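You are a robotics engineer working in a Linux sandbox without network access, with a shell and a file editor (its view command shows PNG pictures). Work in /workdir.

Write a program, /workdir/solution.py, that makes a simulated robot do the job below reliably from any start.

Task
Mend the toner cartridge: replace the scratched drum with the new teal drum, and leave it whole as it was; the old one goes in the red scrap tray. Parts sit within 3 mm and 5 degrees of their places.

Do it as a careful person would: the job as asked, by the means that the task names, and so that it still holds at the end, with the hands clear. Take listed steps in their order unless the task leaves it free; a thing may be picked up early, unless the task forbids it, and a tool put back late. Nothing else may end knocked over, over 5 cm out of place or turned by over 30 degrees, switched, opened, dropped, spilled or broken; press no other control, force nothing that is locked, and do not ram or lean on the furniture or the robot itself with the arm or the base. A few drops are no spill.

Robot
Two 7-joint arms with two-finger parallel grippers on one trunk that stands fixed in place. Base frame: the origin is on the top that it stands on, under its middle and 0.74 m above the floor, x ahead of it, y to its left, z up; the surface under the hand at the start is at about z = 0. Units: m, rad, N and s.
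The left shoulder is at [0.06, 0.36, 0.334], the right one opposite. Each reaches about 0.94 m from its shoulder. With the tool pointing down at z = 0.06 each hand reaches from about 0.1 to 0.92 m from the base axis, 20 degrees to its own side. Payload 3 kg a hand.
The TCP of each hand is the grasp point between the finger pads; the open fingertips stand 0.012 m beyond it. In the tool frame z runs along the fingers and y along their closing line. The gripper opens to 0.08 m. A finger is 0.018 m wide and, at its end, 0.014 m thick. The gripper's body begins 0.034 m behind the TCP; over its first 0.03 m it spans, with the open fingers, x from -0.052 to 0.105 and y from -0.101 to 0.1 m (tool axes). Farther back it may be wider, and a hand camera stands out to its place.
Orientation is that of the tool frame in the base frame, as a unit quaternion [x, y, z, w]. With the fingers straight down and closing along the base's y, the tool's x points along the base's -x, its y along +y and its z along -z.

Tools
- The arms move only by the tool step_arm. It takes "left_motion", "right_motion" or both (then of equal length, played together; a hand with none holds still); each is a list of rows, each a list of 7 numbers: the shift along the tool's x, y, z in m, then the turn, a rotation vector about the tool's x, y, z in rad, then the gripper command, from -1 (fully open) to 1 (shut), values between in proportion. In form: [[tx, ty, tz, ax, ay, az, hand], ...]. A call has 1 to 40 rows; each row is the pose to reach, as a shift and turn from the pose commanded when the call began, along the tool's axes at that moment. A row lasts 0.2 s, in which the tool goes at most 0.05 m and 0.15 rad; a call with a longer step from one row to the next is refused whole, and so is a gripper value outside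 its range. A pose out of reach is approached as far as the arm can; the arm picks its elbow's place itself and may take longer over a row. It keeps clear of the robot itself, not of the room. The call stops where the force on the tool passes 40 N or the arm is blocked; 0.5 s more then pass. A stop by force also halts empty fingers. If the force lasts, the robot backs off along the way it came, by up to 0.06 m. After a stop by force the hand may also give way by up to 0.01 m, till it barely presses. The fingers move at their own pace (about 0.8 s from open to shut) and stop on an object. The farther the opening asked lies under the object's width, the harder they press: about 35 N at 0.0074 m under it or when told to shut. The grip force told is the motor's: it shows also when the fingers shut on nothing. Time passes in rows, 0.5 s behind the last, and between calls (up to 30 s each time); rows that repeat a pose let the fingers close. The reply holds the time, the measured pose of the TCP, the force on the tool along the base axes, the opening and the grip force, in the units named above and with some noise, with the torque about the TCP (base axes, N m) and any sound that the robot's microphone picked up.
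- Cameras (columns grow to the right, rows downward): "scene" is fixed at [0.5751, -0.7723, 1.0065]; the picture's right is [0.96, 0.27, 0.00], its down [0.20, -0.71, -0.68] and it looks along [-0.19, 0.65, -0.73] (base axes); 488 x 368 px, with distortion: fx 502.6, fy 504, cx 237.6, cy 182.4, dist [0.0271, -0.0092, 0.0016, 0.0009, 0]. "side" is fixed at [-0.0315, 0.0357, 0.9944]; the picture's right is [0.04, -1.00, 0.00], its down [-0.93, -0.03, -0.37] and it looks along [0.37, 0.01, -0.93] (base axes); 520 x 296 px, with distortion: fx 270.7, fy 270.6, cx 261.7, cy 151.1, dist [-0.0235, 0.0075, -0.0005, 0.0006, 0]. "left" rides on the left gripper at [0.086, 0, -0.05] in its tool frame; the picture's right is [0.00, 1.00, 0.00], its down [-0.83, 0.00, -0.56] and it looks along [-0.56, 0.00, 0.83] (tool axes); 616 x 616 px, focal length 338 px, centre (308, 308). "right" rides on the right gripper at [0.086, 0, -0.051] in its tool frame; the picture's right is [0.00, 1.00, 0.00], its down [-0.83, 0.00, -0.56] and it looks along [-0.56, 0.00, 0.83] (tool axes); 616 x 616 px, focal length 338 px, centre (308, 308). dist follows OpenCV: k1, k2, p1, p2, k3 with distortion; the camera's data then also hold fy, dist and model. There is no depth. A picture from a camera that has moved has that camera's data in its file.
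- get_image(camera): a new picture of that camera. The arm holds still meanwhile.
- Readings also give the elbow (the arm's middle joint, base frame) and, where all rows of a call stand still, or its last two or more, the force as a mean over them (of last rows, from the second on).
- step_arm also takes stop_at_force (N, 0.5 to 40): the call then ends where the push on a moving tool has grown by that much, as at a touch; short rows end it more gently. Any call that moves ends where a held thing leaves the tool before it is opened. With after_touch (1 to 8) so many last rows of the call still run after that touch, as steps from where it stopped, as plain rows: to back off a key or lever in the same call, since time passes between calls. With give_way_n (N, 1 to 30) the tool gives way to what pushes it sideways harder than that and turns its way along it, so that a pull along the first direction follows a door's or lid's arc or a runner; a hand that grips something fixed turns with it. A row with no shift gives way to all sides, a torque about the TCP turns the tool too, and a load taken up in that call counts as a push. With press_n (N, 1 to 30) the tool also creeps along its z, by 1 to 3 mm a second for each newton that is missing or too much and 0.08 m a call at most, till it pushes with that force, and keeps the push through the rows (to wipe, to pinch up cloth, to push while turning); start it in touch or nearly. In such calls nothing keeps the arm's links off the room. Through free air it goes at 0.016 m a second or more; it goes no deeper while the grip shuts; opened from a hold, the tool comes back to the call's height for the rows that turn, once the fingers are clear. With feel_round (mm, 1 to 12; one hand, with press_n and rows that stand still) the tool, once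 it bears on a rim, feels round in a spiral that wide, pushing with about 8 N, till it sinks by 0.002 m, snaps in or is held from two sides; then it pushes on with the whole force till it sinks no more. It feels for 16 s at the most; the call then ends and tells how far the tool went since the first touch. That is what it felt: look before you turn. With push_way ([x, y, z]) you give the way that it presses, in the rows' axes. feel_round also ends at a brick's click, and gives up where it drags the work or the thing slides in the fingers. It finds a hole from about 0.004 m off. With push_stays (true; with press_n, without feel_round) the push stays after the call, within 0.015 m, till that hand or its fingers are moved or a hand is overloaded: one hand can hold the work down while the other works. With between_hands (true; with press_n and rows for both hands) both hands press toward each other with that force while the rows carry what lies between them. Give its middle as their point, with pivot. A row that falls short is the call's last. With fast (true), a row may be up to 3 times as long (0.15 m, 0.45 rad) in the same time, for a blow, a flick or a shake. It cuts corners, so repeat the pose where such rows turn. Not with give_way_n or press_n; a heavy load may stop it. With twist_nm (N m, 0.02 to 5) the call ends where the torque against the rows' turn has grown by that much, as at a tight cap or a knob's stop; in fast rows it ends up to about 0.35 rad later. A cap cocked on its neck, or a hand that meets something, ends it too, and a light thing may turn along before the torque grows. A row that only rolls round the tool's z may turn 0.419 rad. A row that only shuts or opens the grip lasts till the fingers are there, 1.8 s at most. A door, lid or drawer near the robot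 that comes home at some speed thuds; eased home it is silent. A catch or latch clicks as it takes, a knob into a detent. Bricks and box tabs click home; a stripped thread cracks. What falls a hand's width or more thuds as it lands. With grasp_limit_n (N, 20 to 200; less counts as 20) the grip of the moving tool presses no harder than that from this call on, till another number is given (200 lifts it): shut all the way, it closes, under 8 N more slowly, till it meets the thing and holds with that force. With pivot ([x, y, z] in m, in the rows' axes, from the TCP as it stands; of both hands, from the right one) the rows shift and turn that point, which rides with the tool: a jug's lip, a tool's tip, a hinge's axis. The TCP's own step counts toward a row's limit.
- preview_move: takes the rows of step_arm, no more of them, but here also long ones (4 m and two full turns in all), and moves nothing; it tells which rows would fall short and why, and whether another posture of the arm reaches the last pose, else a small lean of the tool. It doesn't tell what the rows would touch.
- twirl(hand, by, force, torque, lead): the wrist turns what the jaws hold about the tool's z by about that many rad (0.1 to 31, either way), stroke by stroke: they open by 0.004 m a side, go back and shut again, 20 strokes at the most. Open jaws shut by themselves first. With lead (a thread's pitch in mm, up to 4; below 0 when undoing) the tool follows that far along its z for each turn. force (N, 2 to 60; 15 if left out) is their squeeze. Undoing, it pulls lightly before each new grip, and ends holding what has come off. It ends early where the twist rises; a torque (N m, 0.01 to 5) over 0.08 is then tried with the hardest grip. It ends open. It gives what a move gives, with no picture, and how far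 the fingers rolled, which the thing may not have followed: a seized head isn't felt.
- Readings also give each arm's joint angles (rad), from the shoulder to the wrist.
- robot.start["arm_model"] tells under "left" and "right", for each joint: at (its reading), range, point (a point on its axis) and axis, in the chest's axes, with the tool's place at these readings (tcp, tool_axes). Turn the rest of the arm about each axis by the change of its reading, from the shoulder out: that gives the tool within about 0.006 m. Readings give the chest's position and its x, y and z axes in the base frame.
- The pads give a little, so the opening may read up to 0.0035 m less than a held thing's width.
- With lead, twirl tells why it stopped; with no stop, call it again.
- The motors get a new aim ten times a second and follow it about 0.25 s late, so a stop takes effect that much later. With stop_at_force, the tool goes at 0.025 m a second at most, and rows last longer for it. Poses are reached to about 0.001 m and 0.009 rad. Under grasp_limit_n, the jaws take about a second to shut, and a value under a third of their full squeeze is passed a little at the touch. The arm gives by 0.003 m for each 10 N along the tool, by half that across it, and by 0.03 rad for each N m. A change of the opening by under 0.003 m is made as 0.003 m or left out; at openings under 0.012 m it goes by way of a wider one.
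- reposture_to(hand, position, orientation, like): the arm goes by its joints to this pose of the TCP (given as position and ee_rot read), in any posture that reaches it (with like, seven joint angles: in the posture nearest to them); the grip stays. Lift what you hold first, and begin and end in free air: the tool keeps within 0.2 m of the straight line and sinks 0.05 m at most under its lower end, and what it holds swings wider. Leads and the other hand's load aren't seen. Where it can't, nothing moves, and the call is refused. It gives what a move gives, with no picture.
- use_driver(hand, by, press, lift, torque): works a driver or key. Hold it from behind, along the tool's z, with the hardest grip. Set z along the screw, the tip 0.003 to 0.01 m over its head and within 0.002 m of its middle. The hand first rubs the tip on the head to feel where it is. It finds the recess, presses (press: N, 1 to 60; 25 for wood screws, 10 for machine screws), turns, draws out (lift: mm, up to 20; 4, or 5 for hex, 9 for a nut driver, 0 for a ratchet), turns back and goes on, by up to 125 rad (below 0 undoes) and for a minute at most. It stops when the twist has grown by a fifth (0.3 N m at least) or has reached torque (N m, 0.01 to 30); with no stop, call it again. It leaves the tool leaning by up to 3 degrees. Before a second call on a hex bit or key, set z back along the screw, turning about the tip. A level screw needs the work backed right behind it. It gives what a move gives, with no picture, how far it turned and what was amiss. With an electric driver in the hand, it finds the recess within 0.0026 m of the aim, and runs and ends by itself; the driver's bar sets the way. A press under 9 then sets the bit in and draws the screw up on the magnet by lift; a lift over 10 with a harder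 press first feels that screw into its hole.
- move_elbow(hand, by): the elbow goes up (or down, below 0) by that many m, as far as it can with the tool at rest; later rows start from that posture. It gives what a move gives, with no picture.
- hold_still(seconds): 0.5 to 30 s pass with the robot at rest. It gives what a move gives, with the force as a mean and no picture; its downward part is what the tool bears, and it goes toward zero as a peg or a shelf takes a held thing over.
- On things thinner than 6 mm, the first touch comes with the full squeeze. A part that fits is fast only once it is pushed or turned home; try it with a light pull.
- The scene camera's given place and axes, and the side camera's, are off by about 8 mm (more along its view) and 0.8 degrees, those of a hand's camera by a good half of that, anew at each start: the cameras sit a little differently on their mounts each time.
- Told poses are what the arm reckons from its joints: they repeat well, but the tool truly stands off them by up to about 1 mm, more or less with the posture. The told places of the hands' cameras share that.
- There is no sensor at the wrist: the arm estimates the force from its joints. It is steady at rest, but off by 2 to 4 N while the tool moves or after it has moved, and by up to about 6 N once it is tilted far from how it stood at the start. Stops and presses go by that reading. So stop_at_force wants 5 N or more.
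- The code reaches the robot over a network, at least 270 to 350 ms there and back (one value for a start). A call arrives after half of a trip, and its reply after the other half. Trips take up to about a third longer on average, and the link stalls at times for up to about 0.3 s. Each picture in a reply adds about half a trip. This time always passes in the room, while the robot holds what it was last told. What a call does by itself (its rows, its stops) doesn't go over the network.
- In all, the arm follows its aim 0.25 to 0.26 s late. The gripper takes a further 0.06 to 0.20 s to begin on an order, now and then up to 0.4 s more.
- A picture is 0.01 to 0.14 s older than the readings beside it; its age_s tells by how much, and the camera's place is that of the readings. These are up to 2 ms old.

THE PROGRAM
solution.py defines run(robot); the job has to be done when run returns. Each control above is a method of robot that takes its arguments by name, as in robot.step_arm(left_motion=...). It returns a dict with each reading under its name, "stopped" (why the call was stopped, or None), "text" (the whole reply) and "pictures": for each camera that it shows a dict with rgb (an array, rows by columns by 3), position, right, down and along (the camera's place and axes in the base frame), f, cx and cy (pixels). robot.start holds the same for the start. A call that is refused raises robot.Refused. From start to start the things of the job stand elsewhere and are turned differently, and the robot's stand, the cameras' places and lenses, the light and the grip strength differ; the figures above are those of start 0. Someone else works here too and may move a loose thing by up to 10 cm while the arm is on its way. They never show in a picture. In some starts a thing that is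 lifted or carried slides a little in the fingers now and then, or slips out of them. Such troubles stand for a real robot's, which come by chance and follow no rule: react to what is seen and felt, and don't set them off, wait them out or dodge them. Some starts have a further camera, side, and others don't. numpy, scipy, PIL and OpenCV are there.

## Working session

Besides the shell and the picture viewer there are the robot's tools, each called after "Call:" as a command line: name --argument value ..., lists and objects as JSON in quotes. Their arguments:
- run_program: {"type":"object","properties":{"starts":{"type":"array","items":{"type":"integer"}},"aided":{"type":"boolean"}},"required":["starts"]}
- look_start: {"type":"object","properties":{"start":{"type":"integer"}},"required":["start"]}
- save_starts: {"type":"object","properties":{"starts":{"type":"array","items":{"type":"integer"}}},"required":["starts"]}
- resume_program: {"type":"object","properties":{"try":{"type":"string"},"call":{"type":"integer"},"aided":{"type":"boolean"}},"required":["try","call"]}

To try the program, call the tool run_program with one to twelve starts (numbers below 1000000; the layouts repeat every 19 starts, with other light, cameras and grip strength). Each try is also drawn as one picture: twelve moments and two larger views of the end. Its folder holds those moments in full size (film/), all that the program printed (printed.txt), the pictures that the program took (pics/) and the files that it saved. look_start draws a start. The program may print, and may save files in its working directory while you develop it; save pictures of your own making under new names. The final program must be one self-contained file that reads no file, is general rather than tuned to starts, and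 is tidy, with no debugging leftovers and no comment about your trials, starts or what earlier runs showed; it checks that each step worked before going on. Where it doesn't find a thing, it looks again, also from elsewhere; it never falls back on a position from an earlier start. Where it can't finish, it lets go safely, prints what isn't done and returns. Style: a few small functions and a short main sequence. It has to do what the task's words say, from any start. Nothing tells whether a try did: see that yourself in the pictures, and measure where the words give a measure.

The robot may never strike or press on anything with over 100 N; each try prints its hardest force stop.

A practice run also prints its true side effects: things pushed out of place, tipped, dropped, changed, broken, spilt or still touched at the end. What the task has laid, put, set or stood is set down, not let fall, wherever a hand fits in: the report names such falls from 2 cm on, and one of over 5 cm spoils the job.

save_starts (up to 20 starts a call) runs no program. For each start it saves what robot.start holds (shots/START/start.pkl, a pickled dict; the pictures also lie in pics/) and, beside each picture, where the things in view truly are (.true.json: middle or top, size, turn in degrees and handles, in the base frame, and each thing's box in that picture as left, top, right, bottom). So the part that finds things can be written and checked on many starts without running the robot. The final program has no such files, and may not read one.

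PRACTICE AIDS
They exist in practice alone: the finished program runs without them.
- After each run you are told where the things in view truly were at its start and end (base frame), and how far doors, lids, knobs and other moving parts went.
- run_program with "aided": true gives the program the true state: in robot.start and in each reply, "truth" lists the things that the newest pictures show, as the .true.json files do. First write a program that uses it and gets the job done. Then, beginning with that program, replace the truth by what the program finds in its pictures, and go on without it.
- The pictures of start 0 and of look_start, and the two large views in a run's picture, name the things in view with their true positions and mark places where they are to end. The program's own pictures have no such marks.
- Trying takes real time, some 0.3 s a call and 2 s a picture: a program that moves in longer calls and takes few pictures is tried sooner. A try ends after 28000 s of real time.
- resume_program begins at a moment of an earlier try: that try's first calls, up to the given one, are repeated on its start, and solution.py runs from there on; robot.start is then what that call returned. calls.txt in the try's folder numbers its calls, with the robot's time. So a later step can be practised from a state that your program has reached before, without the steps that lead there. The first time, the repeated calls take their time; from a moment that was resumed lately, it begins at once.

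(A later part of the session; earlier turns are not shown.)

```bash
cd /workdir; cat > summ.py <<'E'
import json,pickle,glob,os
for i in sorted(int(d) for d in os.listdir('shots')):
    s=pickle.load(open(f'shots/{i}/start.pkl','rb'))
    T={}
    for c in s['pictures']:
        for x in json.load(open(f'shots/{i}/pics/000_{c}.true.json'))['things']: T[x['name']]=x
    f=lambda n:(T[n]['centre'],T[n]['yaw']) if n in T else None
    print(i,i%19,len(s['pictures']),f('drum guard'),f('new teal drum'),f('red scrap tray'),s['left_position'][:2])
E
python3 summ.py | sort -k2,2n -k1,1n | awk '$1>18 || $2==0 || $2==1 || $2==13 || $2==6'
```

```text
0 0 4 ([0.207, 0.04, 0.057], -90.0) ([0.338, 0.096, 0.026], -84.0) ([0.438, 0.04, 0.015], -90.0) [0.5624, 0.3215]
19 0 4 ([0.207, 0.04, 0.057], -90.0) ([0.338, 0.096, 0.026], -84.0) ([0.438, 0.04, 0.015], -90.0) [0.5386, 0.4008]
38 0 4 ([0.207, 0.04, 0.057], -90.0) ([0.338, 0.096, 0.026], -84.0) ([0.438, 0.04, 0.015], -90.0) [0.5413, 0.4152]
57 0 4 ([0.207, 0.04, 0.057], -90.0) ([0.338, 0.096, 0.026], -84.0) ([0.438, 0.04, 0.015], -90.0) [0.4824, 0.296]
1 1 4 ([0.107, 0.09, 0.057], -90.0) ([0.242, 0.133, 0.026], -96.0) ([0.338, 0.09, 0.015], -90.0) [0.3123, 0.4647]
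20 1 4 ([0.107, 0.09, 0.057], -90.0) ([0.242, 0.133, 0.026], -96.0) ([0.338, 0.09, 0.015], -90.0) [0.3311, 0.482]
39 1 4 ([0.107, 0.09, 0.057], -90.0) ([0.242, 0.133, 0.026], -96.0) ([0.338, 0.09, 0.015], -90.0) [0.3582, 0.4303]
100 5 4 ([0.157, 0.09, 0.057], -90.0) ([0.277, 0.048, 0.026], -90.0) ([0.388, 0.09, 0.015], -90.0) [0.4545, 0.4948]
6 6 4 ([0.107, 0.09, 0.057], -90.0) ([0.23, 0.029, 0.026], -93.0) ([0.338, 0.09, 0.015], -90.0) [0.3246, 0.4207]
25 6 4 ([0.107, 0.09, 0.057], -90.0) ([0.23, 0.029, 0.026], -93.0) ([0.338, 0.09, 0.015], -90.0) [0.391, 0.493]
44 6 4 ([0.107, 0.09, 0.057], -90.0) ([0.23, 0.029, 0.026], -93.0) ([0.338, 0.09, 0.015], -90.0) [0.3218, 0.4326]
101 6 4 ([0.107, 0.09, 0.057], -90.0) ([0.23, 0.029, 0.026], -93.0) ([0.338, 0.09, 0.015], -90.0) [0.4675, 0.4825]
102 7 4 ([0.207, 0.04, 0.057], -90.0) ([0.338, 0.066, 0.026], -86.0) ([0.438, 0.04, 0.015], -90.0) [0.5371, 0.3979]
103 8 4 ([0.207, 0.04, 0.057], -90.0) ([0.347, 0.104, 0.026], -90.0) ([0.438, 0.04, 0.015], -90.0) [0.5145, 0.4098]
104 9 4 ([0.207, 0.04, 0.057], -90.0) ([0.328, 0.076, 0.026], -87.0) ([0.438, 0.04, 0.015], -90.0) [0.4967, 0.3358]
105 10 4 ([0.207, 0.14, 0.057], -90.0) ([0.335, 0.1, 0.026], -96.0) ([0.438, 0.14, 0.015], -90.0) [0.4453, 0.503]
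106 11 4 ([0.207, 0.04, 0.057], -90.0) ([0.33, 0.116, 0.026], -96.0) ([0.438, 0.04, 0.015], -90.0) [0.5211, 0.3919]
107 12 4 ([0.157, 0.04, 0.057], -90.0) ([0.279, -0.025, 0.026], -94.0) ([0.388, 0.04, 0.015], -90.0) [0.4854, 0.3035]
13 13 4 ([0.207, 0.04, 0.057], -90.0) ([0.117, 0.003, 0.013], -96.0) ([0.438, 0.04, 0.015], -90.0) [0.4371, 0.3148]
32 13 4 ([0.207, 0.04, 0.057], -90.0) ([0.117, 0.003, 0.013], -95.0) ([0.438, 0.04, 0.015], -90.0) [0.5609, 0.3793]
51 13 4 ([0.207, 0.04, 0.057], -90.0) ([0.117, 0.003, 0.013], -96.0) ([0.438, 0.04, 0.015], -90.0) [0.4778, 0.2492]
70 13 4 ([0.207, 0.04, 0.057], -90.0) ([0.117, 0.003, 0.013], -95.0) ([0.438, 0.04, 0.015], -90.0) [0.5827, 0.3629]
108 13 4 ([0.207, 0.04, 0.057], -90.0) ([0.117, 0.003, 0.013], -95.0) ([0.438, 0.04, 0.015], -90.0) [0.5673, 0.3792]
109 14 4 ([0.157, 0.04, 0.057], -90.0) ([0.275, 0.048, 0.026], -92.0) ([0.388, 0.04, 0.015], -90.0) [0.4936, 0.3742]
```

```bash
cd /workdir; cat > lib0.py <<'E'
import numpy as np, cv2, json, pickle
from scipy.spatial.transform import Rotation as Rot

def down(yaw, lean=0.0):
    """tool pointing down, turned by yaw (deg) about base z; lean about tool y"""
    return Rot.from_euler('z', yaw, degrees=True) * Rot.from_quat([0, 1, 0, 0]) * Rot.from_euler('y', lean, degrees=True)

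class Arm:
    def __init__(s, robot, side):
        s.r, s.side = robot, side
        s.take(robot.start); s.sync(); s.g = 1 - 2*s.opening/0.08
        s.g=float(np.clip(s.g,-1,1))
        if s.last[side+'_grasp_force']>3: s.g=1.0
    def take(s, rep):
        s.last = rep
        s.p = np.array(rep[s.side+'_position']); s.R = Rot.from_quat(rep[s.side+'_ee_rot'])
        s.opening = rep[s.side+'_opening']; s.F = np.array(rep[s.side+'_force'])
    def sync(s):
        s.cp, s.cR = s.p.copy(), s.R
    def rows(s, way, step=0.04, turn=0.13):
        rows = []; p0, R0 = s.cp, s.cR
        for p, R, g in way:
            p = np.array(p, float)
            dr = (R0.inv()*R).as_rotvec()
            n = max(1, int(np.ceil(max(np.linalg.norm(p-p0)/step, np.linalg.norm(dr)/turn))))
            for k in range(1, n+1):
                pk = p0+(p-p0)*k/n; Rk = R0*Rot.from_rotvec(dr*k/n)
                rows.append([*s.cR.inv().apply(pk-s.cp), *(s.cR.inv()*Rk).as_rotvec(), g])
            p0, R0 = p, R
        return [[float(v) for v in r] for r in rows]
    def go(s, p=None, R=None, g=None, step=0.04, hold=0, **kw):
        p = s.cp if p is None else np.array(p, float); R = s.cR if R is None else R
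        if g is not None: s.g = g
        rows = s.rows([(p, R, s.g)], step); rows += [rows[-1]]*hold
        rep = s.r.step_arm(**{s.side+'_motion': rows}, **kw)
        s.take(rep); s.cp, s.cR = p, R
        if rep['stopped'] or np.linalg.norm(s.p-p) > 0.006: s.sync()
        print(s.side, 'go', np.round(p, 4), '->', s.p, 'F', s.F, 'open', s.opening, 'gf', rep[s.side+'_grasp_force'], 'rot err', np.round((R.inv()*s.R).as_rotvec(),3), 'stopped', rep['stopped'], [l for l in rep['text'].split('\n') if not l.startswith(('left_','right_','chest','time'))], list(rep['pictures']))
        return rep
    def pic(s, name, cam=None):
        rep = s.r.get_image(camera=cam or s.side)
        p = rep['pictures'][cam or s.side]
        cv2.imwrite(f'{name}.png', p['rgb'][:, :, ::-1])
        d = dict(p); d['tcp']=rep.get(s.side+'_position'); d['quat']=rep.get(s.side+'_ee_rot'); d['truth']=rep.get('truth')
        pickle.dump(d, open(f'{name}.pkl', 'wb'))
        return p
def opening(w): return float(np.clip(1-2*w/0.08,-1,1))
E
cat > ex1.py <<'E'
def run(robot):
    print(robot.start['truth'])
    L = Arm(robot, 'left'); R = Arm(robot, 'right')
    R.go([0.652,-0.13,0.38]); R.go([0.40,-0.40,0.38])
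    L.go([0.56,0.32,0.36])
    L.go([0.40,0.10,0.30], down(0,-15)); print(L.last['text']); L.pic('a_leaf0')
    L.go([0.40,0.10,0.28], down(0,15)); L.pic('a_leaf1')
    L.go([0.30,0.10,0.30], down(90)); print(L.last['left_joint angles']);L.pic('a_p90')
    L.go([0.30,0.10,0.30], down(0));
    L.go([0.30,0.10,0.30], down(-90)); print(L.last['left_joint angles']); L.pic('a_m90')
    L.go([0.2,0.173,0.10], down(-90)); print(L.last['left_joint angles']); L.pic('a_cap1')
    L.go([0.2,0.04,0.12], down(-90)); print(L.last['left_joint angles']); L.pic('a_guard')
    L.go([0.2,-0.093,0.10], down(-90)); print(L.last['left_joint angles']); L.pic('a_cap2')
    L.go([0.338,0.0,0.10], down(-90)); print(L.last['left_joint angles']); L.pic('a_drum2')
    L.go([0.338,0.2,0.10], down(-90)); print(L.last['left_joint angles']); L.pic('a_drum1')
E
cat lib0.py ex1.py > solution.py
```

```text
(no output)
```

Call:
run_program --starts '[0]' --aided true

```text
start 0: the program ran to its end; ended at 39 s after 22 calls; force stops 0; side effects: none; picture: runs/003_start0/film.png
truly, at the start (base frame, m): new teal drum middle [0.338, 0.096, 0.026], turned -84.0 degrees; bearing cap middle [0.198, 0.173, 0.046], turned -90.0 degrees; bearing cap middle [0.198, -0.093, 0.046], turned -90.0 degrees; drum guard middle [0.207, 0.04, 0.057], turned -90.0 degrees; scratched drum middle [0.198, 0.04, 0.034], turned -90.0 degrees; tray top [0.438, 0.04, 0.004], turned -90.0 degrees; cartridge leaflet middle [0.611, 0.096, 0.133], turned -92.0 degrees; key chart middle [0.529, -0.41, 0.133], turned -90.0 degrees; red scrap tray middle [0.438, 0.04, 0.015], turned -90.0 degrees; drum cradle middle [0.338, 0.096, 0.012], turned -84.0 degrees; six key cap middle [0.334, -0.208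, 0.014], turned -90.0 degrees; lock key cap middle [0.334, -0.25, 0.014], turned -90.0 degrees
truly, at the end (base frame, m): new teal drum middle [0.338, 0.096, 0.026], turned -84.0 degrees; bearing cap middle [0.198, 0.173, 0.046], turned -90.0 degrees; bearing cap middle [0.198, -0.093, 0.046], turned -90.0 degrees; drum guard middle [0.207, 0.04, 0.057], turned -90.0 degrees; scratched drum middle [0.198, 0.04, 0.034], turned -90.0 degrees; tray top [0.438, 0.04, 0.004], turned -90.0 degrees; drum cradle middle [0.338, 0.096, 0.012], turned -84.0 degrees; refilled toner cartridge middle [0.226, 0.04, 0.025], turned -90.0 degrees; red scrap tray middle [0.438, 0.04, 0.015], turned -90.0 degrees; cartridge leaflet middle [0.611, 0.096, 0.133], turned -92.0 degrees; key chart middle [0.529, -0.41, 0.133], turned -90.0 degrees; number pad middle [0.305, -0.41, 0.009], turned -90.0 degrees; point key cap middle [0.334, -0.292, 0.014], turned -90.0 degrees; enter key cap middle [0.342, -0.528, 0.014], turned -90.0 degrees; two key cap middle [0.292, -0.292, 0.014], turned -90.0 degrees; lock key cap middle [0.334, -0.25, 0.014], turned -90.0 degrees

left go [0.3 0.1 0.3] -> [0.3001 0.0996 0.3004] F [-1.  -1.6  0.9] open 0.08 gf 0.0 rot err [ 0.001 -0.001  0.003] stopped None ["left joints allow a turn about the tool's z of: [3.84, -3.665]"] []
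[0.754, -0.574, 0.07, 2.71, 0.047, 1.005, -0.785]
left go [0.2   0.173 0.1  ] -> [0.2313 0.1581 0.1442] F [-0.9 -1.9  0.6] open 0.08 gf 0.1 rot err [-0.001  0.004  0.003] stopped stopped in row 6 (left hand): the arm was blocked (upper arm on something outside); the commanded pose is now the measured one ['left hand out of reach, approached as far as the arm can: row 5 (row 5: joint 2, 4 at its end (1 is at the shoulder); short by 0.008 m and 0.0 rad)', "left joints allow a turn about the tool's z of: [2.094, -3.491]", 'the left upper arm leant on something, up to 137 N', 'hardest press of base, trunk or arm so far: 136 N', 'stops so far: 1', 'stopped in row 6 (left hand): the arm was blocked (upper arm on something outside); the commanded pose is now the measured one'] []
[-0.143, -1.618, 1.503, 3.011, 1.504, 1.625, -1.585]
left go [0.2  0.04 0.12] -> [0.2024 0.0499 0.122 ] F [-0.4  0.   0.6] open 0.08 gf 0.0 rot err [-0.004  0.007  0.   ] stopped None ["left hand out of reach, approached as far as the arm can: row 4 (row 4: the arm would meet the robot's body; short by 0.01 m and 0.0 rad)", "left joints allow a turn about the tool's z of: [2.967, 0.0]", 'hardest press of base, trunk or arm so far: 136 N', 'stops so far: 1'] []
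[-0.147, -1.094, 1.566, 2.782, 1.377, 1.127, -1.316]
left go [ 0.2   -0.093  0.1  ] -> [ 0.2004 -0.0932  0.101 ] F [-0.6 -1.   1.6] open 0.08 gf 0.1 rot err [0.004 0.001 0.   ] stopped None ["left joints allow a turn about the tool's z of: [3.142, 0.0]", 'hardest press of base, trunk or arm so far: 136 N', 'stops so far: 1'] []
[-0.583, -0.705, 1.939, 2.396, 1.054, 0.773, -1.014]
left go [0.338 0.    0.1  ] -> [ 3.385e-01 -3.000e-04  9.980e-02] F [-2.4 -1.4  0.9] open 0.08 gf 0.1 rot err [ 0.007 -0.004  0.003] stopped None ["left joints allow a turn about the tool's z of: [2.793, -2.094]", 'hardest press of base, trunk or arm so far: 136 N', 'stops so far: 1'] []
[-0.899, -0.661, 1.92, 2.459, 1.054, 0.737, -1.386]
left go [0.338 0.2   0.1  ] -> [0.3385 0.1995 0.0986] F [ 0.1 -1.1  0.7] open 0.08 gf 0.0 rot err [ 0.004 -0.007  0.001] stopped None ["left joints allow a turn about the tool's z of: [2.269, -4.014]", 'hardest press of base, trunk or arm so far: 136 N', 'stops so far: 1'] []
[-0.761, -0.49, 1.566, 2.873, 1.117, 0.56, -1.813]
```

View /workdir/runs/003_start0/film.png

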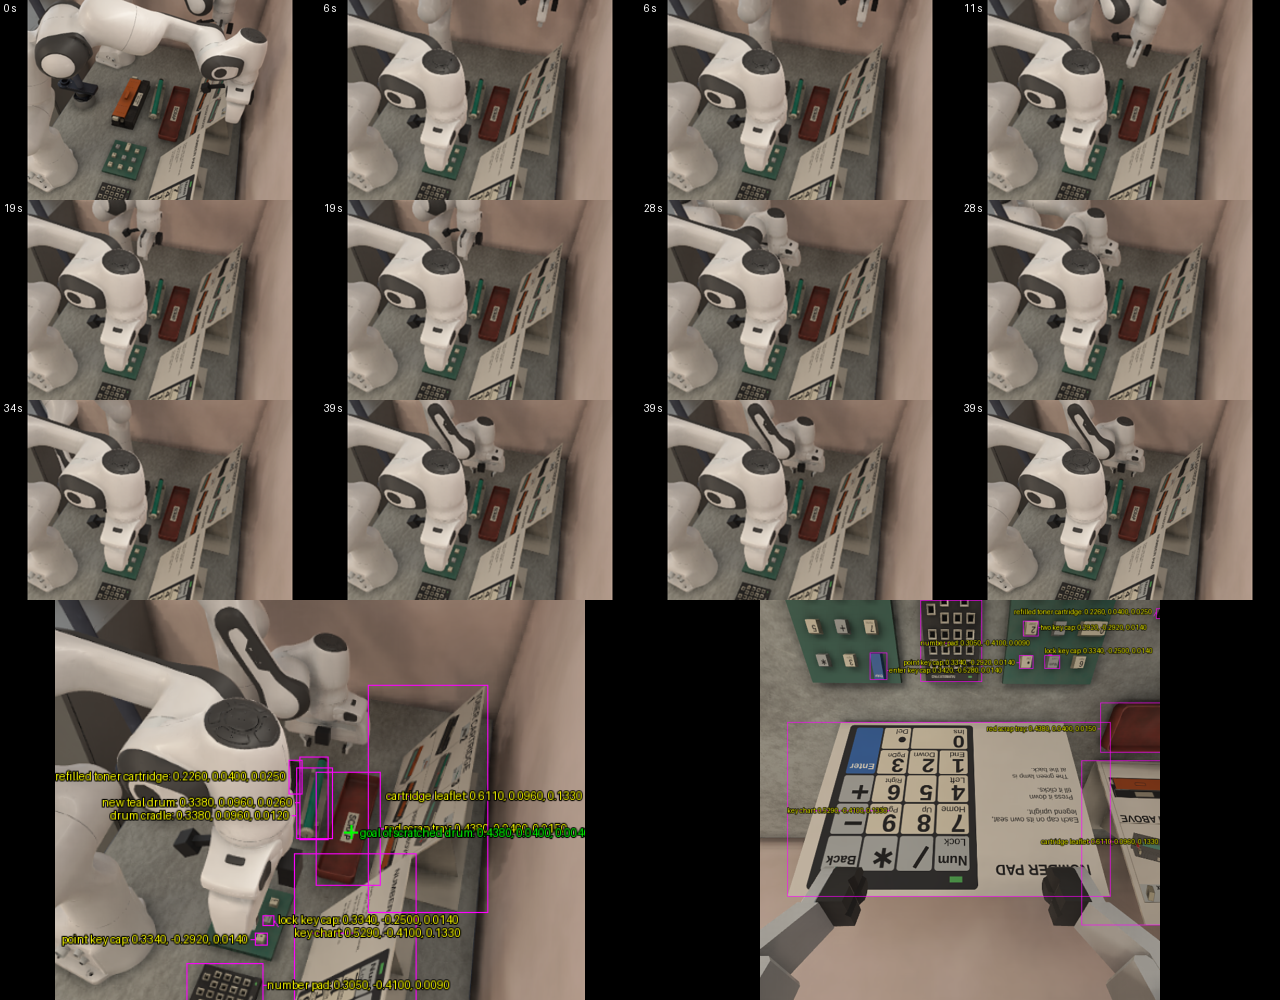

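```bash
cd /workdir; ls -R runs/003_start0 | head -80; cat runs/003_start0/calls.txt; head -c 6000 runs/003_start0/printed.txt | tail -c 3500
```

```text
runs/003_start0:
a_cap1.pkl
a_cap1.png
a_cap2.pkl
a_cap2.png
a_drum1.pkl
a_drum1.png
a_drum2.pkl
a_drum2.png
a_guard.pkl
a_guard.png
a_leaf0.pkl
a_leaf0.png
a_leaf1.pkl
a_leaf1.png
a_m90.pkl
a_m90.png
a_p90.pkl
a_p90.png
calls.txt
film
film.png
pics
printed.txt
solution.py

runs/003_start0/film:
00_0s.png
01_6s.png
02_6s.png
03_11s.png
04_19s.png
05_19s.png
06_28s.png
07_28s.png
08_34s.png
09_39s.png
10_39s.png
11_39s.png

runs/003_start0/pics:
000_left.json
000_left.png
000_right.json
000_right.png
000_scene.json
000_scene.png
000_side.json
000_side.png
006_left.json
006_left.png
008_left.json
008_left.png
011_left.json
011_left.png
015_left.json
015_left.png
018_left.json
018_left.png
020_left.json
020_left.png
023_left.json
023_left.png
025_left.json
025_left.png
028_left.json
028_left.png
1 1.2 s step_arm
2 4.0 s step_arm
3 5.6 s step_arm
4 7.9 s step_arm
5 8.3 s get_image
6 10.4 s step_arm
7 10.8 s get_image
8 14.6 s step_arm
9 15.0 s get_image
10 18.7 s step_arm
11 22.4 s step_arm
12 22.8 s get_image
13 27.6 s step_arm
14 28.0 s get_image
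15 30.7 s step_arm
16 31.2 s get_image
17 33.5 s step_arm
18 33.9 s get_image
19 36.0 s step_arm
20 36.4 s get_image
21 38.6 s step_arm
22 39.0 s get_image
[0.3996, 0.0997, 0.3004]
left_ee_rot: [0.001, 0.991, 0.002, 0.131]
left_force: [-1.1, 0.8, 0.0]
left_torque: [0.0, 0.13, -0.11]
left_opening: 0.08
left_grasp_force: 0.0
left_joint angles: [0.267, -0.459, 0.438, 2.653, 0.033, 0.705, 0.656]
left_elbow: [-0.0191, 0.345, 0.65]
right_position: [0.4004, -0.3995, 0.3799]
right_ee_rot: [0.0, 1.0, 0.0, 0.0]
right_force: [0.1, 2.4, 0.5]
right_torque: [0.03, 0.04, 0.08]
right_opening: 0.08
right_grasp_force: 0.0
right_joint angles: [0.075, -0.695, -0.161, 2.578, -0.108, 1.251, -0.014]
right_elbow: [-0.078, -0.3841, 0.629]
left joints allow a turn about the tool's z of: [5.061, -2.094]
chest position: [0.0001, -0.0, 0.334]
chest axes: [[1.0, 0.0, 0.0], [0.0, 1.0, 0.0], [0.0, 0.0, 1.0]]
left go [0.4  0.1  0.28] -> [0.4002 0.1001 0.2803] F [-0.7 -1.9  1.1] open 0.08 gf 0.1 rot err [ 0.003 -0.001  0.004] stopped None ["left joints allow a turn about the tool's z of: [4.189, -1.571]"] []
left go [0.3 0.1 0.3] -> [0.3003 0.1003 0.2999] F [-1.  -1.3  0.7] open 0.08 gf 0.1 rot err [ 0.004 -0.001 -0.   ] stopped None ["left joints allow a turn about the tool's z of: [6.283, -0.524]"] []
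[0.124, -0.723, 0.67, 2.69, 0.475, 1.103, 2.005]
left go [0.3 0.1 0.3] -> [0.3002 0.0997 0.3003] F [-1.  -0.2  0.7] open 0.08 gf 0.1 rot err [0.002 0.    0.004] stopped None ["left joints allow a turn about the tool's z of: [5.411, -2.094]"] []
left go [0.3 0.1 0.3] -> [0.3001 0.0996 0.3004] F [-1.  -1.6  0.9] open 0.08 gf 0.0 rot err [ 0.001 -0.001  0.003] stopped None ["left joints allow a turn about the tool's z of: [3.84, -3.665]"] []
[0.754, -0.574, 0.07, 2.71, 0.047, 1.005, -0.785]
left go [0.2   0.173 0.1  ] -> [0.2313 0.1581 0.1442] F [-0.9 -1.9  0.6] open 0.08 gf 0.1 rot err [-0.001  0.004  0.003] stopped stopped in row 6 (left hand): the arm was blocked (upper arm on something outside); the commanded pose is now the measured one ['left hand out of reach, approached as far as the arm can: row 5 (row 5: joint 2, 4 at its end (1 is at the shoulder); short by 0.008 m and 0.0 rad)', "left joints allow a turn about the tool's z of: [2.094, -3.491]", 'the left upper arm leant on something, up to 137 N', 'hardest press of base, trunk or arm so far: 136 N', 'stops so far: 1', 'stopped in row 6 (left hand): the arm was blocked (upper arm on something outside); the commanded pose is now the measured one'] []
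[-0.143, -1.618, 1.503, 3.011, 1.504, 1.625, -1.585]
left go [0.2  0.04 0.12] -> [0.2024 0.0499 0.122 ] F [-0.4  0.   0.6] open 0.08 gf 0.0 rot err [-0.004  0.007  0.   ] stopped None ["left hand out of reach, approached as far as the arm can: row 4 (row 4: the arm would meet the robot's body; short by 0.01 m and 0.0 rad)", "left joints allow a turn about the tool's z of: [2.967, 0.0]", 'hardest press of base, trunk or arm so far: 136 N', 'stops so far: 1'] []
[-0.147, -1.094, 1.566, 2.782, 1.377, 1.127, -1.316]
left go [ 0.2   -0.093  0.1  ] -> [ 0.2004 -0.0932  0.101 ] F [-0.6 -1.   1.6] open 0.08 gf 0.1 rot err [0.004 0.001 0.   ] stopped None ["left joints allow a turn about the tool's z of: [3.142, 0.0]", 'hardest press of base, trunk or arm so far: 136 N', 'stops so far: 1'] []
[-0.583, -0.705, 1.939, 2.396, 1.054, 0.773, -1.014]
left go [0.338 0.    0.1  ] -> [ 3.385e-01 -3.000e-04  9.980e-02] F [-2.4 -1.4  0.9] open 0.08 gf 0.1 rot err [ 0.007 -0.004  0.003] stopped None ["left joints allow a turn about the tool's z of: [2.793, -2.094]", 'hardest press of base, trunk or arm so far: 136 N', 'stops so far: 1'] []
[
```

```bash
cd /workdir; cat > mont.py <<'E'
import sys,cv2,numpy as np
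out,cols=sys.argv[1],int(sys.argv[2]); ims=[]
for a in sys.argv[3:]:
    p=a.split(':'); im=cv2.imread(p[0])
    if len(p)>1 and p[1]:
        x0,y0,x1,y1=map(int,p[1].split(',')); im=im[y0:y1,x0:x1]
    if len(p)>2 and p[2]=='r': im=im[::-1,::-1]
    S=int(__import__('os').environ.get('S',616))
    k=S/max(im.shape[:2]); im=cv2.resize(im,None,fx=k,fy=k,interpolation=cv2.INTER_CUBIC if k>1 else cv2.INTER_AREA)
    g=float(__import__('os').environ.get('G',0.7))
    im=(255*(im/255.)**g).astype(np.uint8)
    cv2.putText(im,p[0].split('/')[-1][:-4],(4,16),0,0.5,(0,255,255),1); ims.append(im)
H=max(i.shape[0] for i in ims);W=max(i.shape[1] for i in ims)
ims=[cv2.copyMakeBorder(i,0,H-i.shape[0],0,W-i.shape[1],0) for i in ims]
while len(ims)%cols: ims.append(ims[0]*0)
cv2.imwrite(out,np.vstack([np.hstack(ims[r:r+cols]) for r in range(0,len(ims),cols)]))
E
d=runs/003_start0; S=1300 python3 mont.py view/m.png 1 $d/a_leaf0.png::r;  python3 mont.py view/m2.png 3 $d/a_{p90,m90,guard,cap2,drum1,drum2}.png
```

```text
(no output)
```

View /workdir/view/m.png

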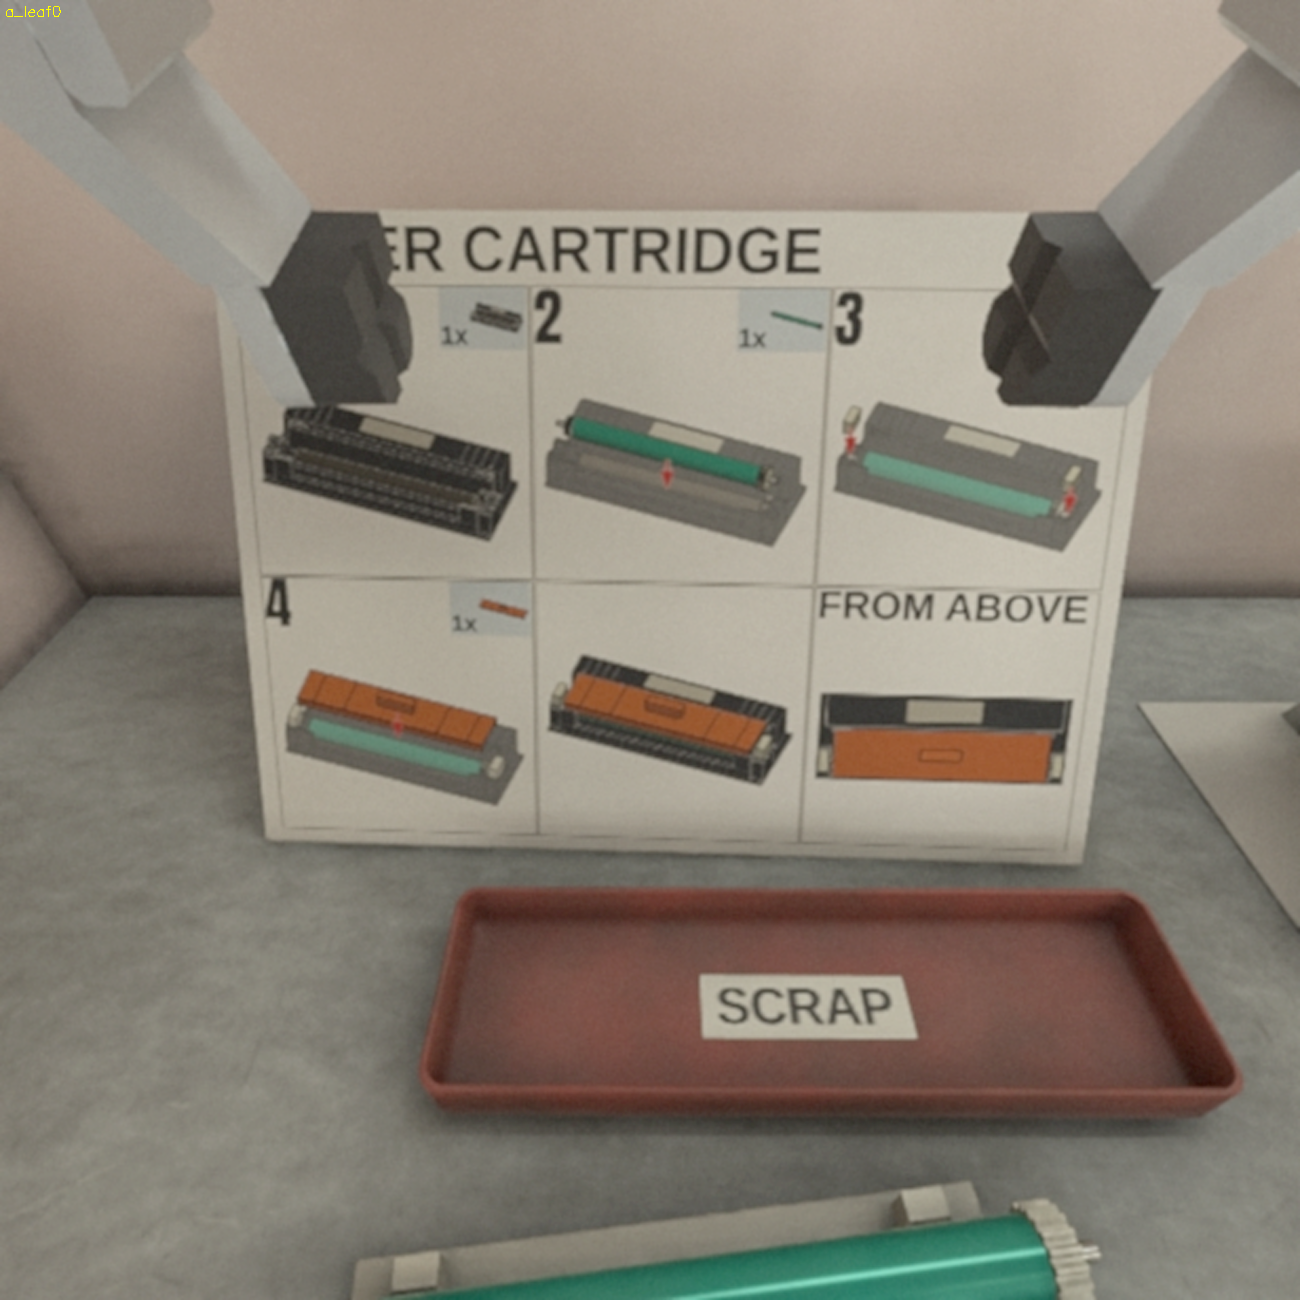

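View /workdir/view/m2.png

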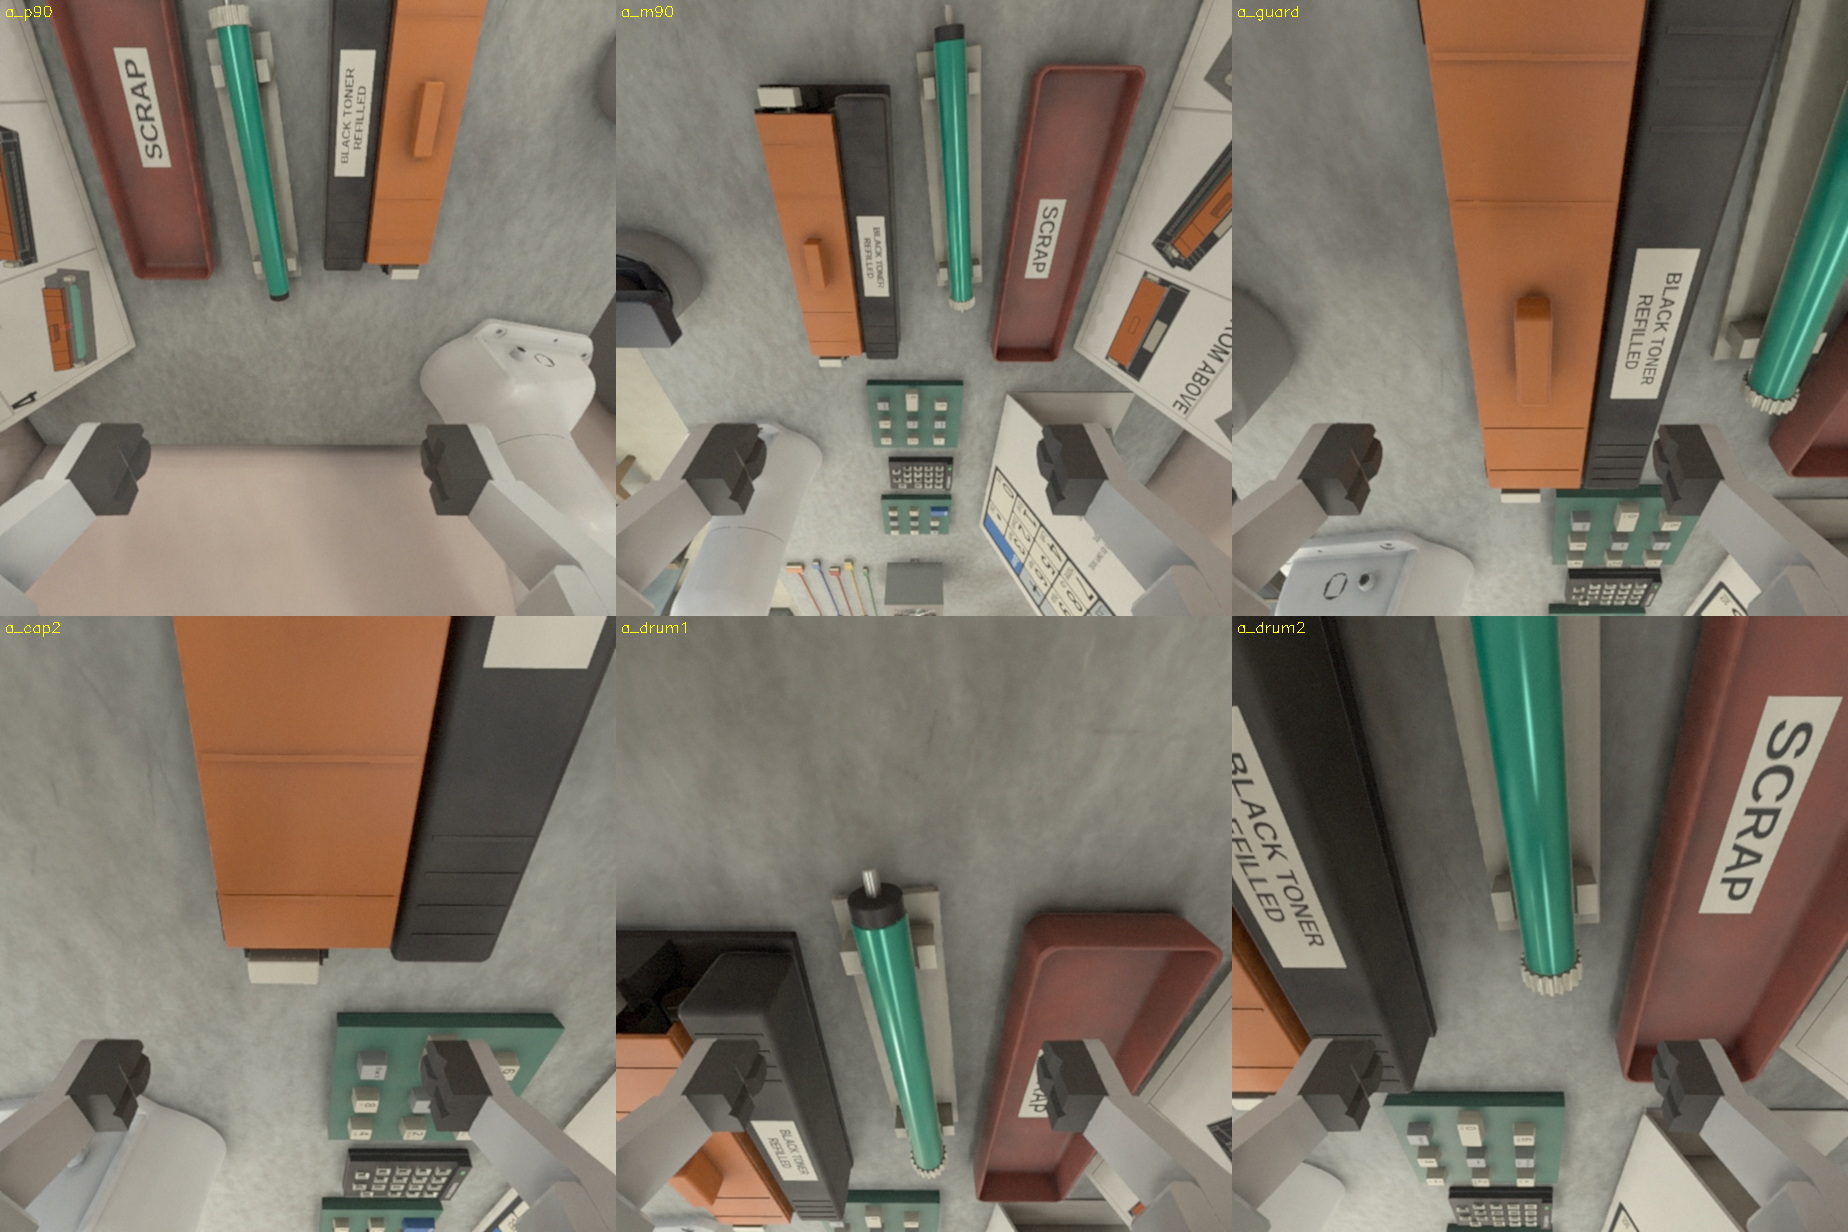

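```bash
cd /workdir; cat > geo.py <<'E'
import numpy as np, cv2, pickle
def proj(p,X):
    X=np.atleast_2d(X)-np.array(p['position']); c=np.stack([X@p['right'],X@p['down'],X@p['along']],1)
    x,y=c[:,0]/c[:,2],c[:,1]/c[:,2]
    if 'dist' in p:
        k1,k2,p1,p2,k3=p['dist']; r=x*x+y*y; k=1+k1*r+k2*r*r+k3*r**3
        x,y=x*k+2*p1*x*y+p2*(r+2*x*x),y*k+p1*(r+2*y*y)+2*p2*x*y
    return np.stack([p['cx']+p['f']*x,p['cy']+p.get('fy',p['f'])*y],1)
def ray(p,u,v):
    d=np.array(p['right'])*(u-p['cx'])/p['f']+np.array(p['down'])*(v-p['cy'])/p.get('fy',p['f'])+np.array(p['along']); return d/np.linalg.norm(d)
def onz(p,u,v,z):
    d=ray(p,u,v); return np.array(p['position'])+d*(z-p['position'][2])/d[2]
def tri(obs):
    A=np.zeros((3,3));b=np.zeros(3)
    for p,u,v in obs:
        d=ray(p,u,v);M=np.eye(3)-np.outer(d,d);A+=M;b+=M@p['position']
    return np.linalg.solve(A,b)
def shot(i,c): return pickle.load(open(f'shots/{i}/start.pkl','rb'))['pictures'][c]
def ld(f): return pickle.load(open(f+'.pkl','rb'))
def ortho(p,x0,x1,y0,y1,z,res):
    xs=np.arange(x0,x1,res); ys=np.arange(y1,y0,-res); X,Y=np.meshgrid(xs,ys)
    uv=proj(p,np.stack([X.ravel(),Y.ravel(),np.full(X.size,z)],1)).reshape(*X.shape,2).astype(np.float32)-0.5
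    return cv2.remap(p['rgb'],uv[...,0],uv[...,1],cv2.INTER_CUBIC)
E
python3 - <<'E'
from geo import *
ims=[]
for i,c in [(14,'scene'),(15,'scene'),(3,'scene'),(12,'scene'),(9,'scene'),(1,'side')]:
    p=shot(i,c); im=cv2.resize(p['rgb'][:,:,::-1],None,fx=3,fy=3,interpolation=cv2.INTER_CUBIC); im=(255*(im/255.)**0.6).astype(np.uint8)
    for z in np.arange(0,0.61,0.05):
        for x,col in [(-0.1,(255,0,0)),(-0.05,(255,255,0)),(0,(0,255,0)),(0.05,(0,0,255))]:
            cv2.circle(im,tuple((proj(p,[x,0,z])[0]*3).astype(int)),3,col,-1)
    u,v=(proj(p,[0,0,0.15])[0]*3).astype(int); im=cv2.copyMakeBorder(im,400,400,400,400,0)[v+100:v+700,u+150:u+650]; ims.append(im)
cv2.imwrite('view/m.png',np.vstack([np.hstack(ims[:3]),np.hstack(ims[3:])]))
E
```

```text
(no output)
```

View /workdir/view/m.png

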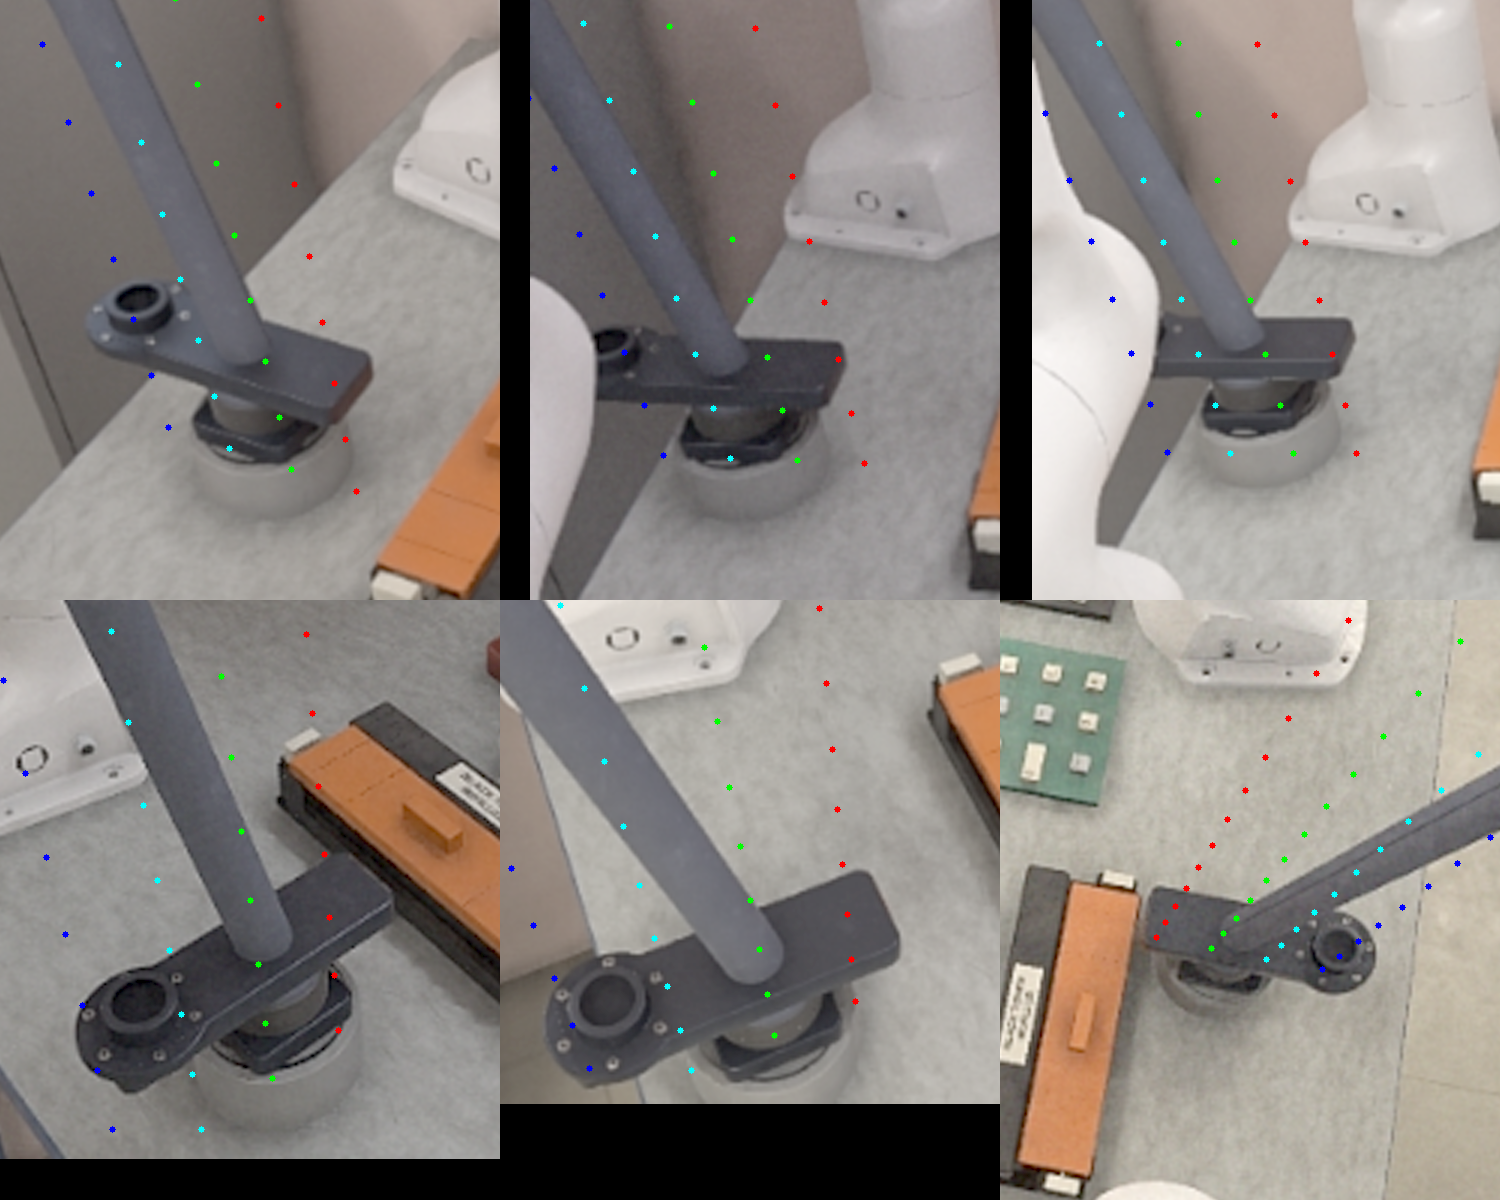

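```bash
cd /workdir; cat > kin.py <<'E'
import numpy as np,pickle
from scipy.spatial.transform import Rotation as Rot
from scipy.optimize import least_squares
S=pickle.load(open('shots/0/start.pkl','rb')); M=S['arm_model']; CH=np.array([0,0,0.334])
def fk(side,q):
    m=M[side]; R=np.eye(3); t=np.zeros(3); pts=[]
    for a,p,d in zip(m['axis'],m['point'],np.array(q)-m['at']):
        pts.append(R@p+t+CH); r=Rot.from_rotvec(np.array(a)/np.linalg.norm(a)*d).as_matrix()
        t=t+R@(p-r@p); R=R@r
    return R@m['tcp']+t+CH, R@np.array(m['tool_axes']).T, np.array(pts)
def down(yaw, lean=0.0):
    return Rot.from_euler('z', yaw, degrees=True) * Rot.from_quat([0, 1, 0, 0]) * Rot.from_euler('y', lean, degrees=True)
def ik(side,p,R,q0):
    rg=np.array(M[side]['range'])
    def f(q):
        P,RR,_=fk(side,q); return np.r_[(P-p)*100,(R.inv()*Rot.from_matrix(RR)).as_rotvec()*30,0.1*q[2]]
    r=least_squares(f,np.clip(q0,rg[:,0]+.01,rg[:,1]-.01),bounds=(rg[:,0],rg[:,1])); return r.x,np.linalg.norm(r.fun[:6])
if __name__=='__main__':
    np.set_printoptions(precision=2,suppress=True)
    for z in (0.02,0.055,0.1,0.15,0.2,0.3):
      for r in (0.24,0.26,0.28,0.3,0.33):
        q,e=ik('right',np.array([0.06+r,-0.36,z]),down(0),[0,0,0,2.5,0,0.5,0]); print(z,r,q,round(e,3))
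E
python3 kin.py
```

```text
0.02 0.24 [ 0.35  0.3  -0.    2.84  1.92 -0.   -1.57] 0.0
0.02 0.26 [ 0.34  0.3   0.    2.84  1.69  0.   -1.35] 0.0
0.02 0.28 [ 0.32  0.3   0.    2.84  1.45  0.   -1.13] 0.0
0.02 0.3 [ 0.27  0.3   0.    2.84  1.18  0.   -0.91] 0.0
0.02 0.33 [ 0.16  0.3   0.    2.84  0.64 -0.   -0.48] 0.0
0.055 0.24 [ 1.4   0.14 -1.    3.04  1.33  0.12 -0.93] 0.012
0.055 0.26 [ 0.88  0.09 -0.58  3.04  0.99  0.06 -0.69] 0.007
0.055 0.28 [ 0.41  0.07 -0.25  3.04  0.52  0.04 -0.36] 0.002
0.055 0.3 [-0.    0.09 -0.    3.   -0.    0.05  0.  ] 0.0
0.055 0.33 [-0.    0.13 -0.    2.91 -0.    0.1   0.  ] 0.0
0.1 0.24 [ 1.   -1.25 -1.62  3.04 -1.57  1.26  0.88] 1.286
0.1 0.26 [ 0.99 -0.71 -1.45  3.04 -1.33  0.73  0.83] 0.003
0.1 0.28 [ 0.83 -0.31 -1.11  3.04 -0.86  0.37  0.56] 0.003
0.1 0.3 [-0.   -0.14 -0.    3.03  0.    0.25 -0.  ] 0.0
0.1 0.33 [-0.   -0.07 -0.    2.94  0.    0.27 -0.  ] 0.0
0.15 0.24 [ 0.98 -1.73 -1.49  3.04 -1.48  1.75  0.88] 1.294
0.15 0.26 [ 0.94 -1.3  -1.38  3.04 -1.35  1.32  0.83] 0.004
0.15 0.28 [ 0.7  -0.64 -0.97  3.04 -0.87  0.71  0.57] 0.003
0.15 0.3 [-0.   -0.38 -0.    3.03  0.    0.49 -0.  ] 0.0
0.15 0.33 [-0.   -0.28 -0.    2.94  0.    0.48 -0.  ] 0.0
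0.2 0.24 [ 0.99 -1.73 -1.24  3.04 -1.26  1.76  0.89] 0.241
0.2 0.26 [ 0.78 -1.13 -1.02  3.04 -0.98  1.19  0.68] 0.002
0.2 0.28 [ 0.42 -0.73 -0.56  3.04 -0.5   0.82  0.35] 0.003
0.2 0.3 [-0.   -0.57 -0.    3.    0.    0.71 -0.  ] 0.0
0.2 0.33 [-0.   -0.45 -0.    2.91  0.    0.68 -0.  ] 0.0
0.3 0.24 [-0.   -1.07 -0.    2.98  0.    1.23 -0.  ] 0.0
0.3 0.26 [-0.   -0.97 -0.    2.94  0.    1.17 -0.  ] 0.0
0.3 0.28 [-0.   -0.87 -0.    2.9   0.    1.12 -0.  ] 0.0
0.3 0.3 [-0.   -0.79 -0.    2.85  0.    1.08 -0.  ] 0.0
0.3 0.33 [-0.   -0.66 -0.    2.77  0.    1.03 -0.  ] 0.0
```

```bash
cd /workdir; cat > ex2.py <<'E'
def prev(A, way):
    rows=[]
    for p,R in way:
        rows.append([float(v) for v in [*A.cR.inv().apply(np.array(p)-A.cp), *(A.cR.inv()*R).as_rotvec(), -1]])
    rep=A.r.preview_move(**{A.side+'_motion':rows})
    return rep
def run(robot):
    L = Arm(robot, 'left'); R = Arm(robot, 'right')
    R.go(R.cp*[1,1,0]+[0,0,0.36]); R.go([0.3,0.0,0.3],down(90))
    rep=prev(R,[([0.2,0.0,0.2],down(90))]); print(rep)
    def test(A,name,p,yaw,lean):
        Rr=down(yaw,lean)
        rep=prev(A,[([p[0],p[1],0.2],Rr),(p,Rr)])
        print(A.side,name,p,yaw,lean,'|',rep['text'].replace('\n',' | '))
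    for X,Y in [(0.098,0.09),(0.148,0.04),(0.148,0.09),(0.198,0.04),(0.098,0.04)]:
        for name,p in [('guard',[X+0.009,Y,0.072]),('drum',[X,Y,0.04]),('capL',[X,Y+0.133,0.057]),('capR',[X,Y-0.133,0.057])]:
            test(R,name,p,90,0)
    for lean in (-40,-25,25,40):
        test(R,'capR',[0.098,-0.043,0.057],90,lean)
        test(R,'drum',[0.098,0.09,0.04],90,lean)
    R.go([0.3,0.0,0.3],down(180)); R.go([0.3,0.0,0.3],down(270)); print(R.last['right_joint angles'])
    for X,Y in [(0.098,0.09),(0.148,0.04),(0.148,0.09),(0.198,0.04),(0.098,0.04)]:
        for name,p in [('guard',[X+0.009,Y,0.072]),('drum',[X,Y,0.04]),('capL',[X,Y+0.133,0.057]),('capR',[X,Y-0.133,0.057])]:
            test(R,name,p,270,0)
    R.go([0.3,0.0,0.3],down(180)); R.go([0.3,0.0,0.3],down(90)); R.go([0.42,-0.4,0.38],down(0))
    L.go([0.3,0.05,0.3],down(-90))
    for X,Y in [(0.098,0.09),(0.148,0.04),(0.148,0.09),(0.198,0.04),(0.198,0.14),(0.098,0.04)]:
        for name,p in [('guard',[X+0.009,Y,0.072]),('drum',[X,Y,0.04]),('capR',[X,Y-0.133,0.057])]:
            test(L,name,p,-90,0)
    for lean in (-40,-25,25,40):
        test(L,'capR',[0.098,-0.043,0.057],-90,lean)
E
cat lib0.py ex2.py > solution.py
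```

```text
(no output)
```

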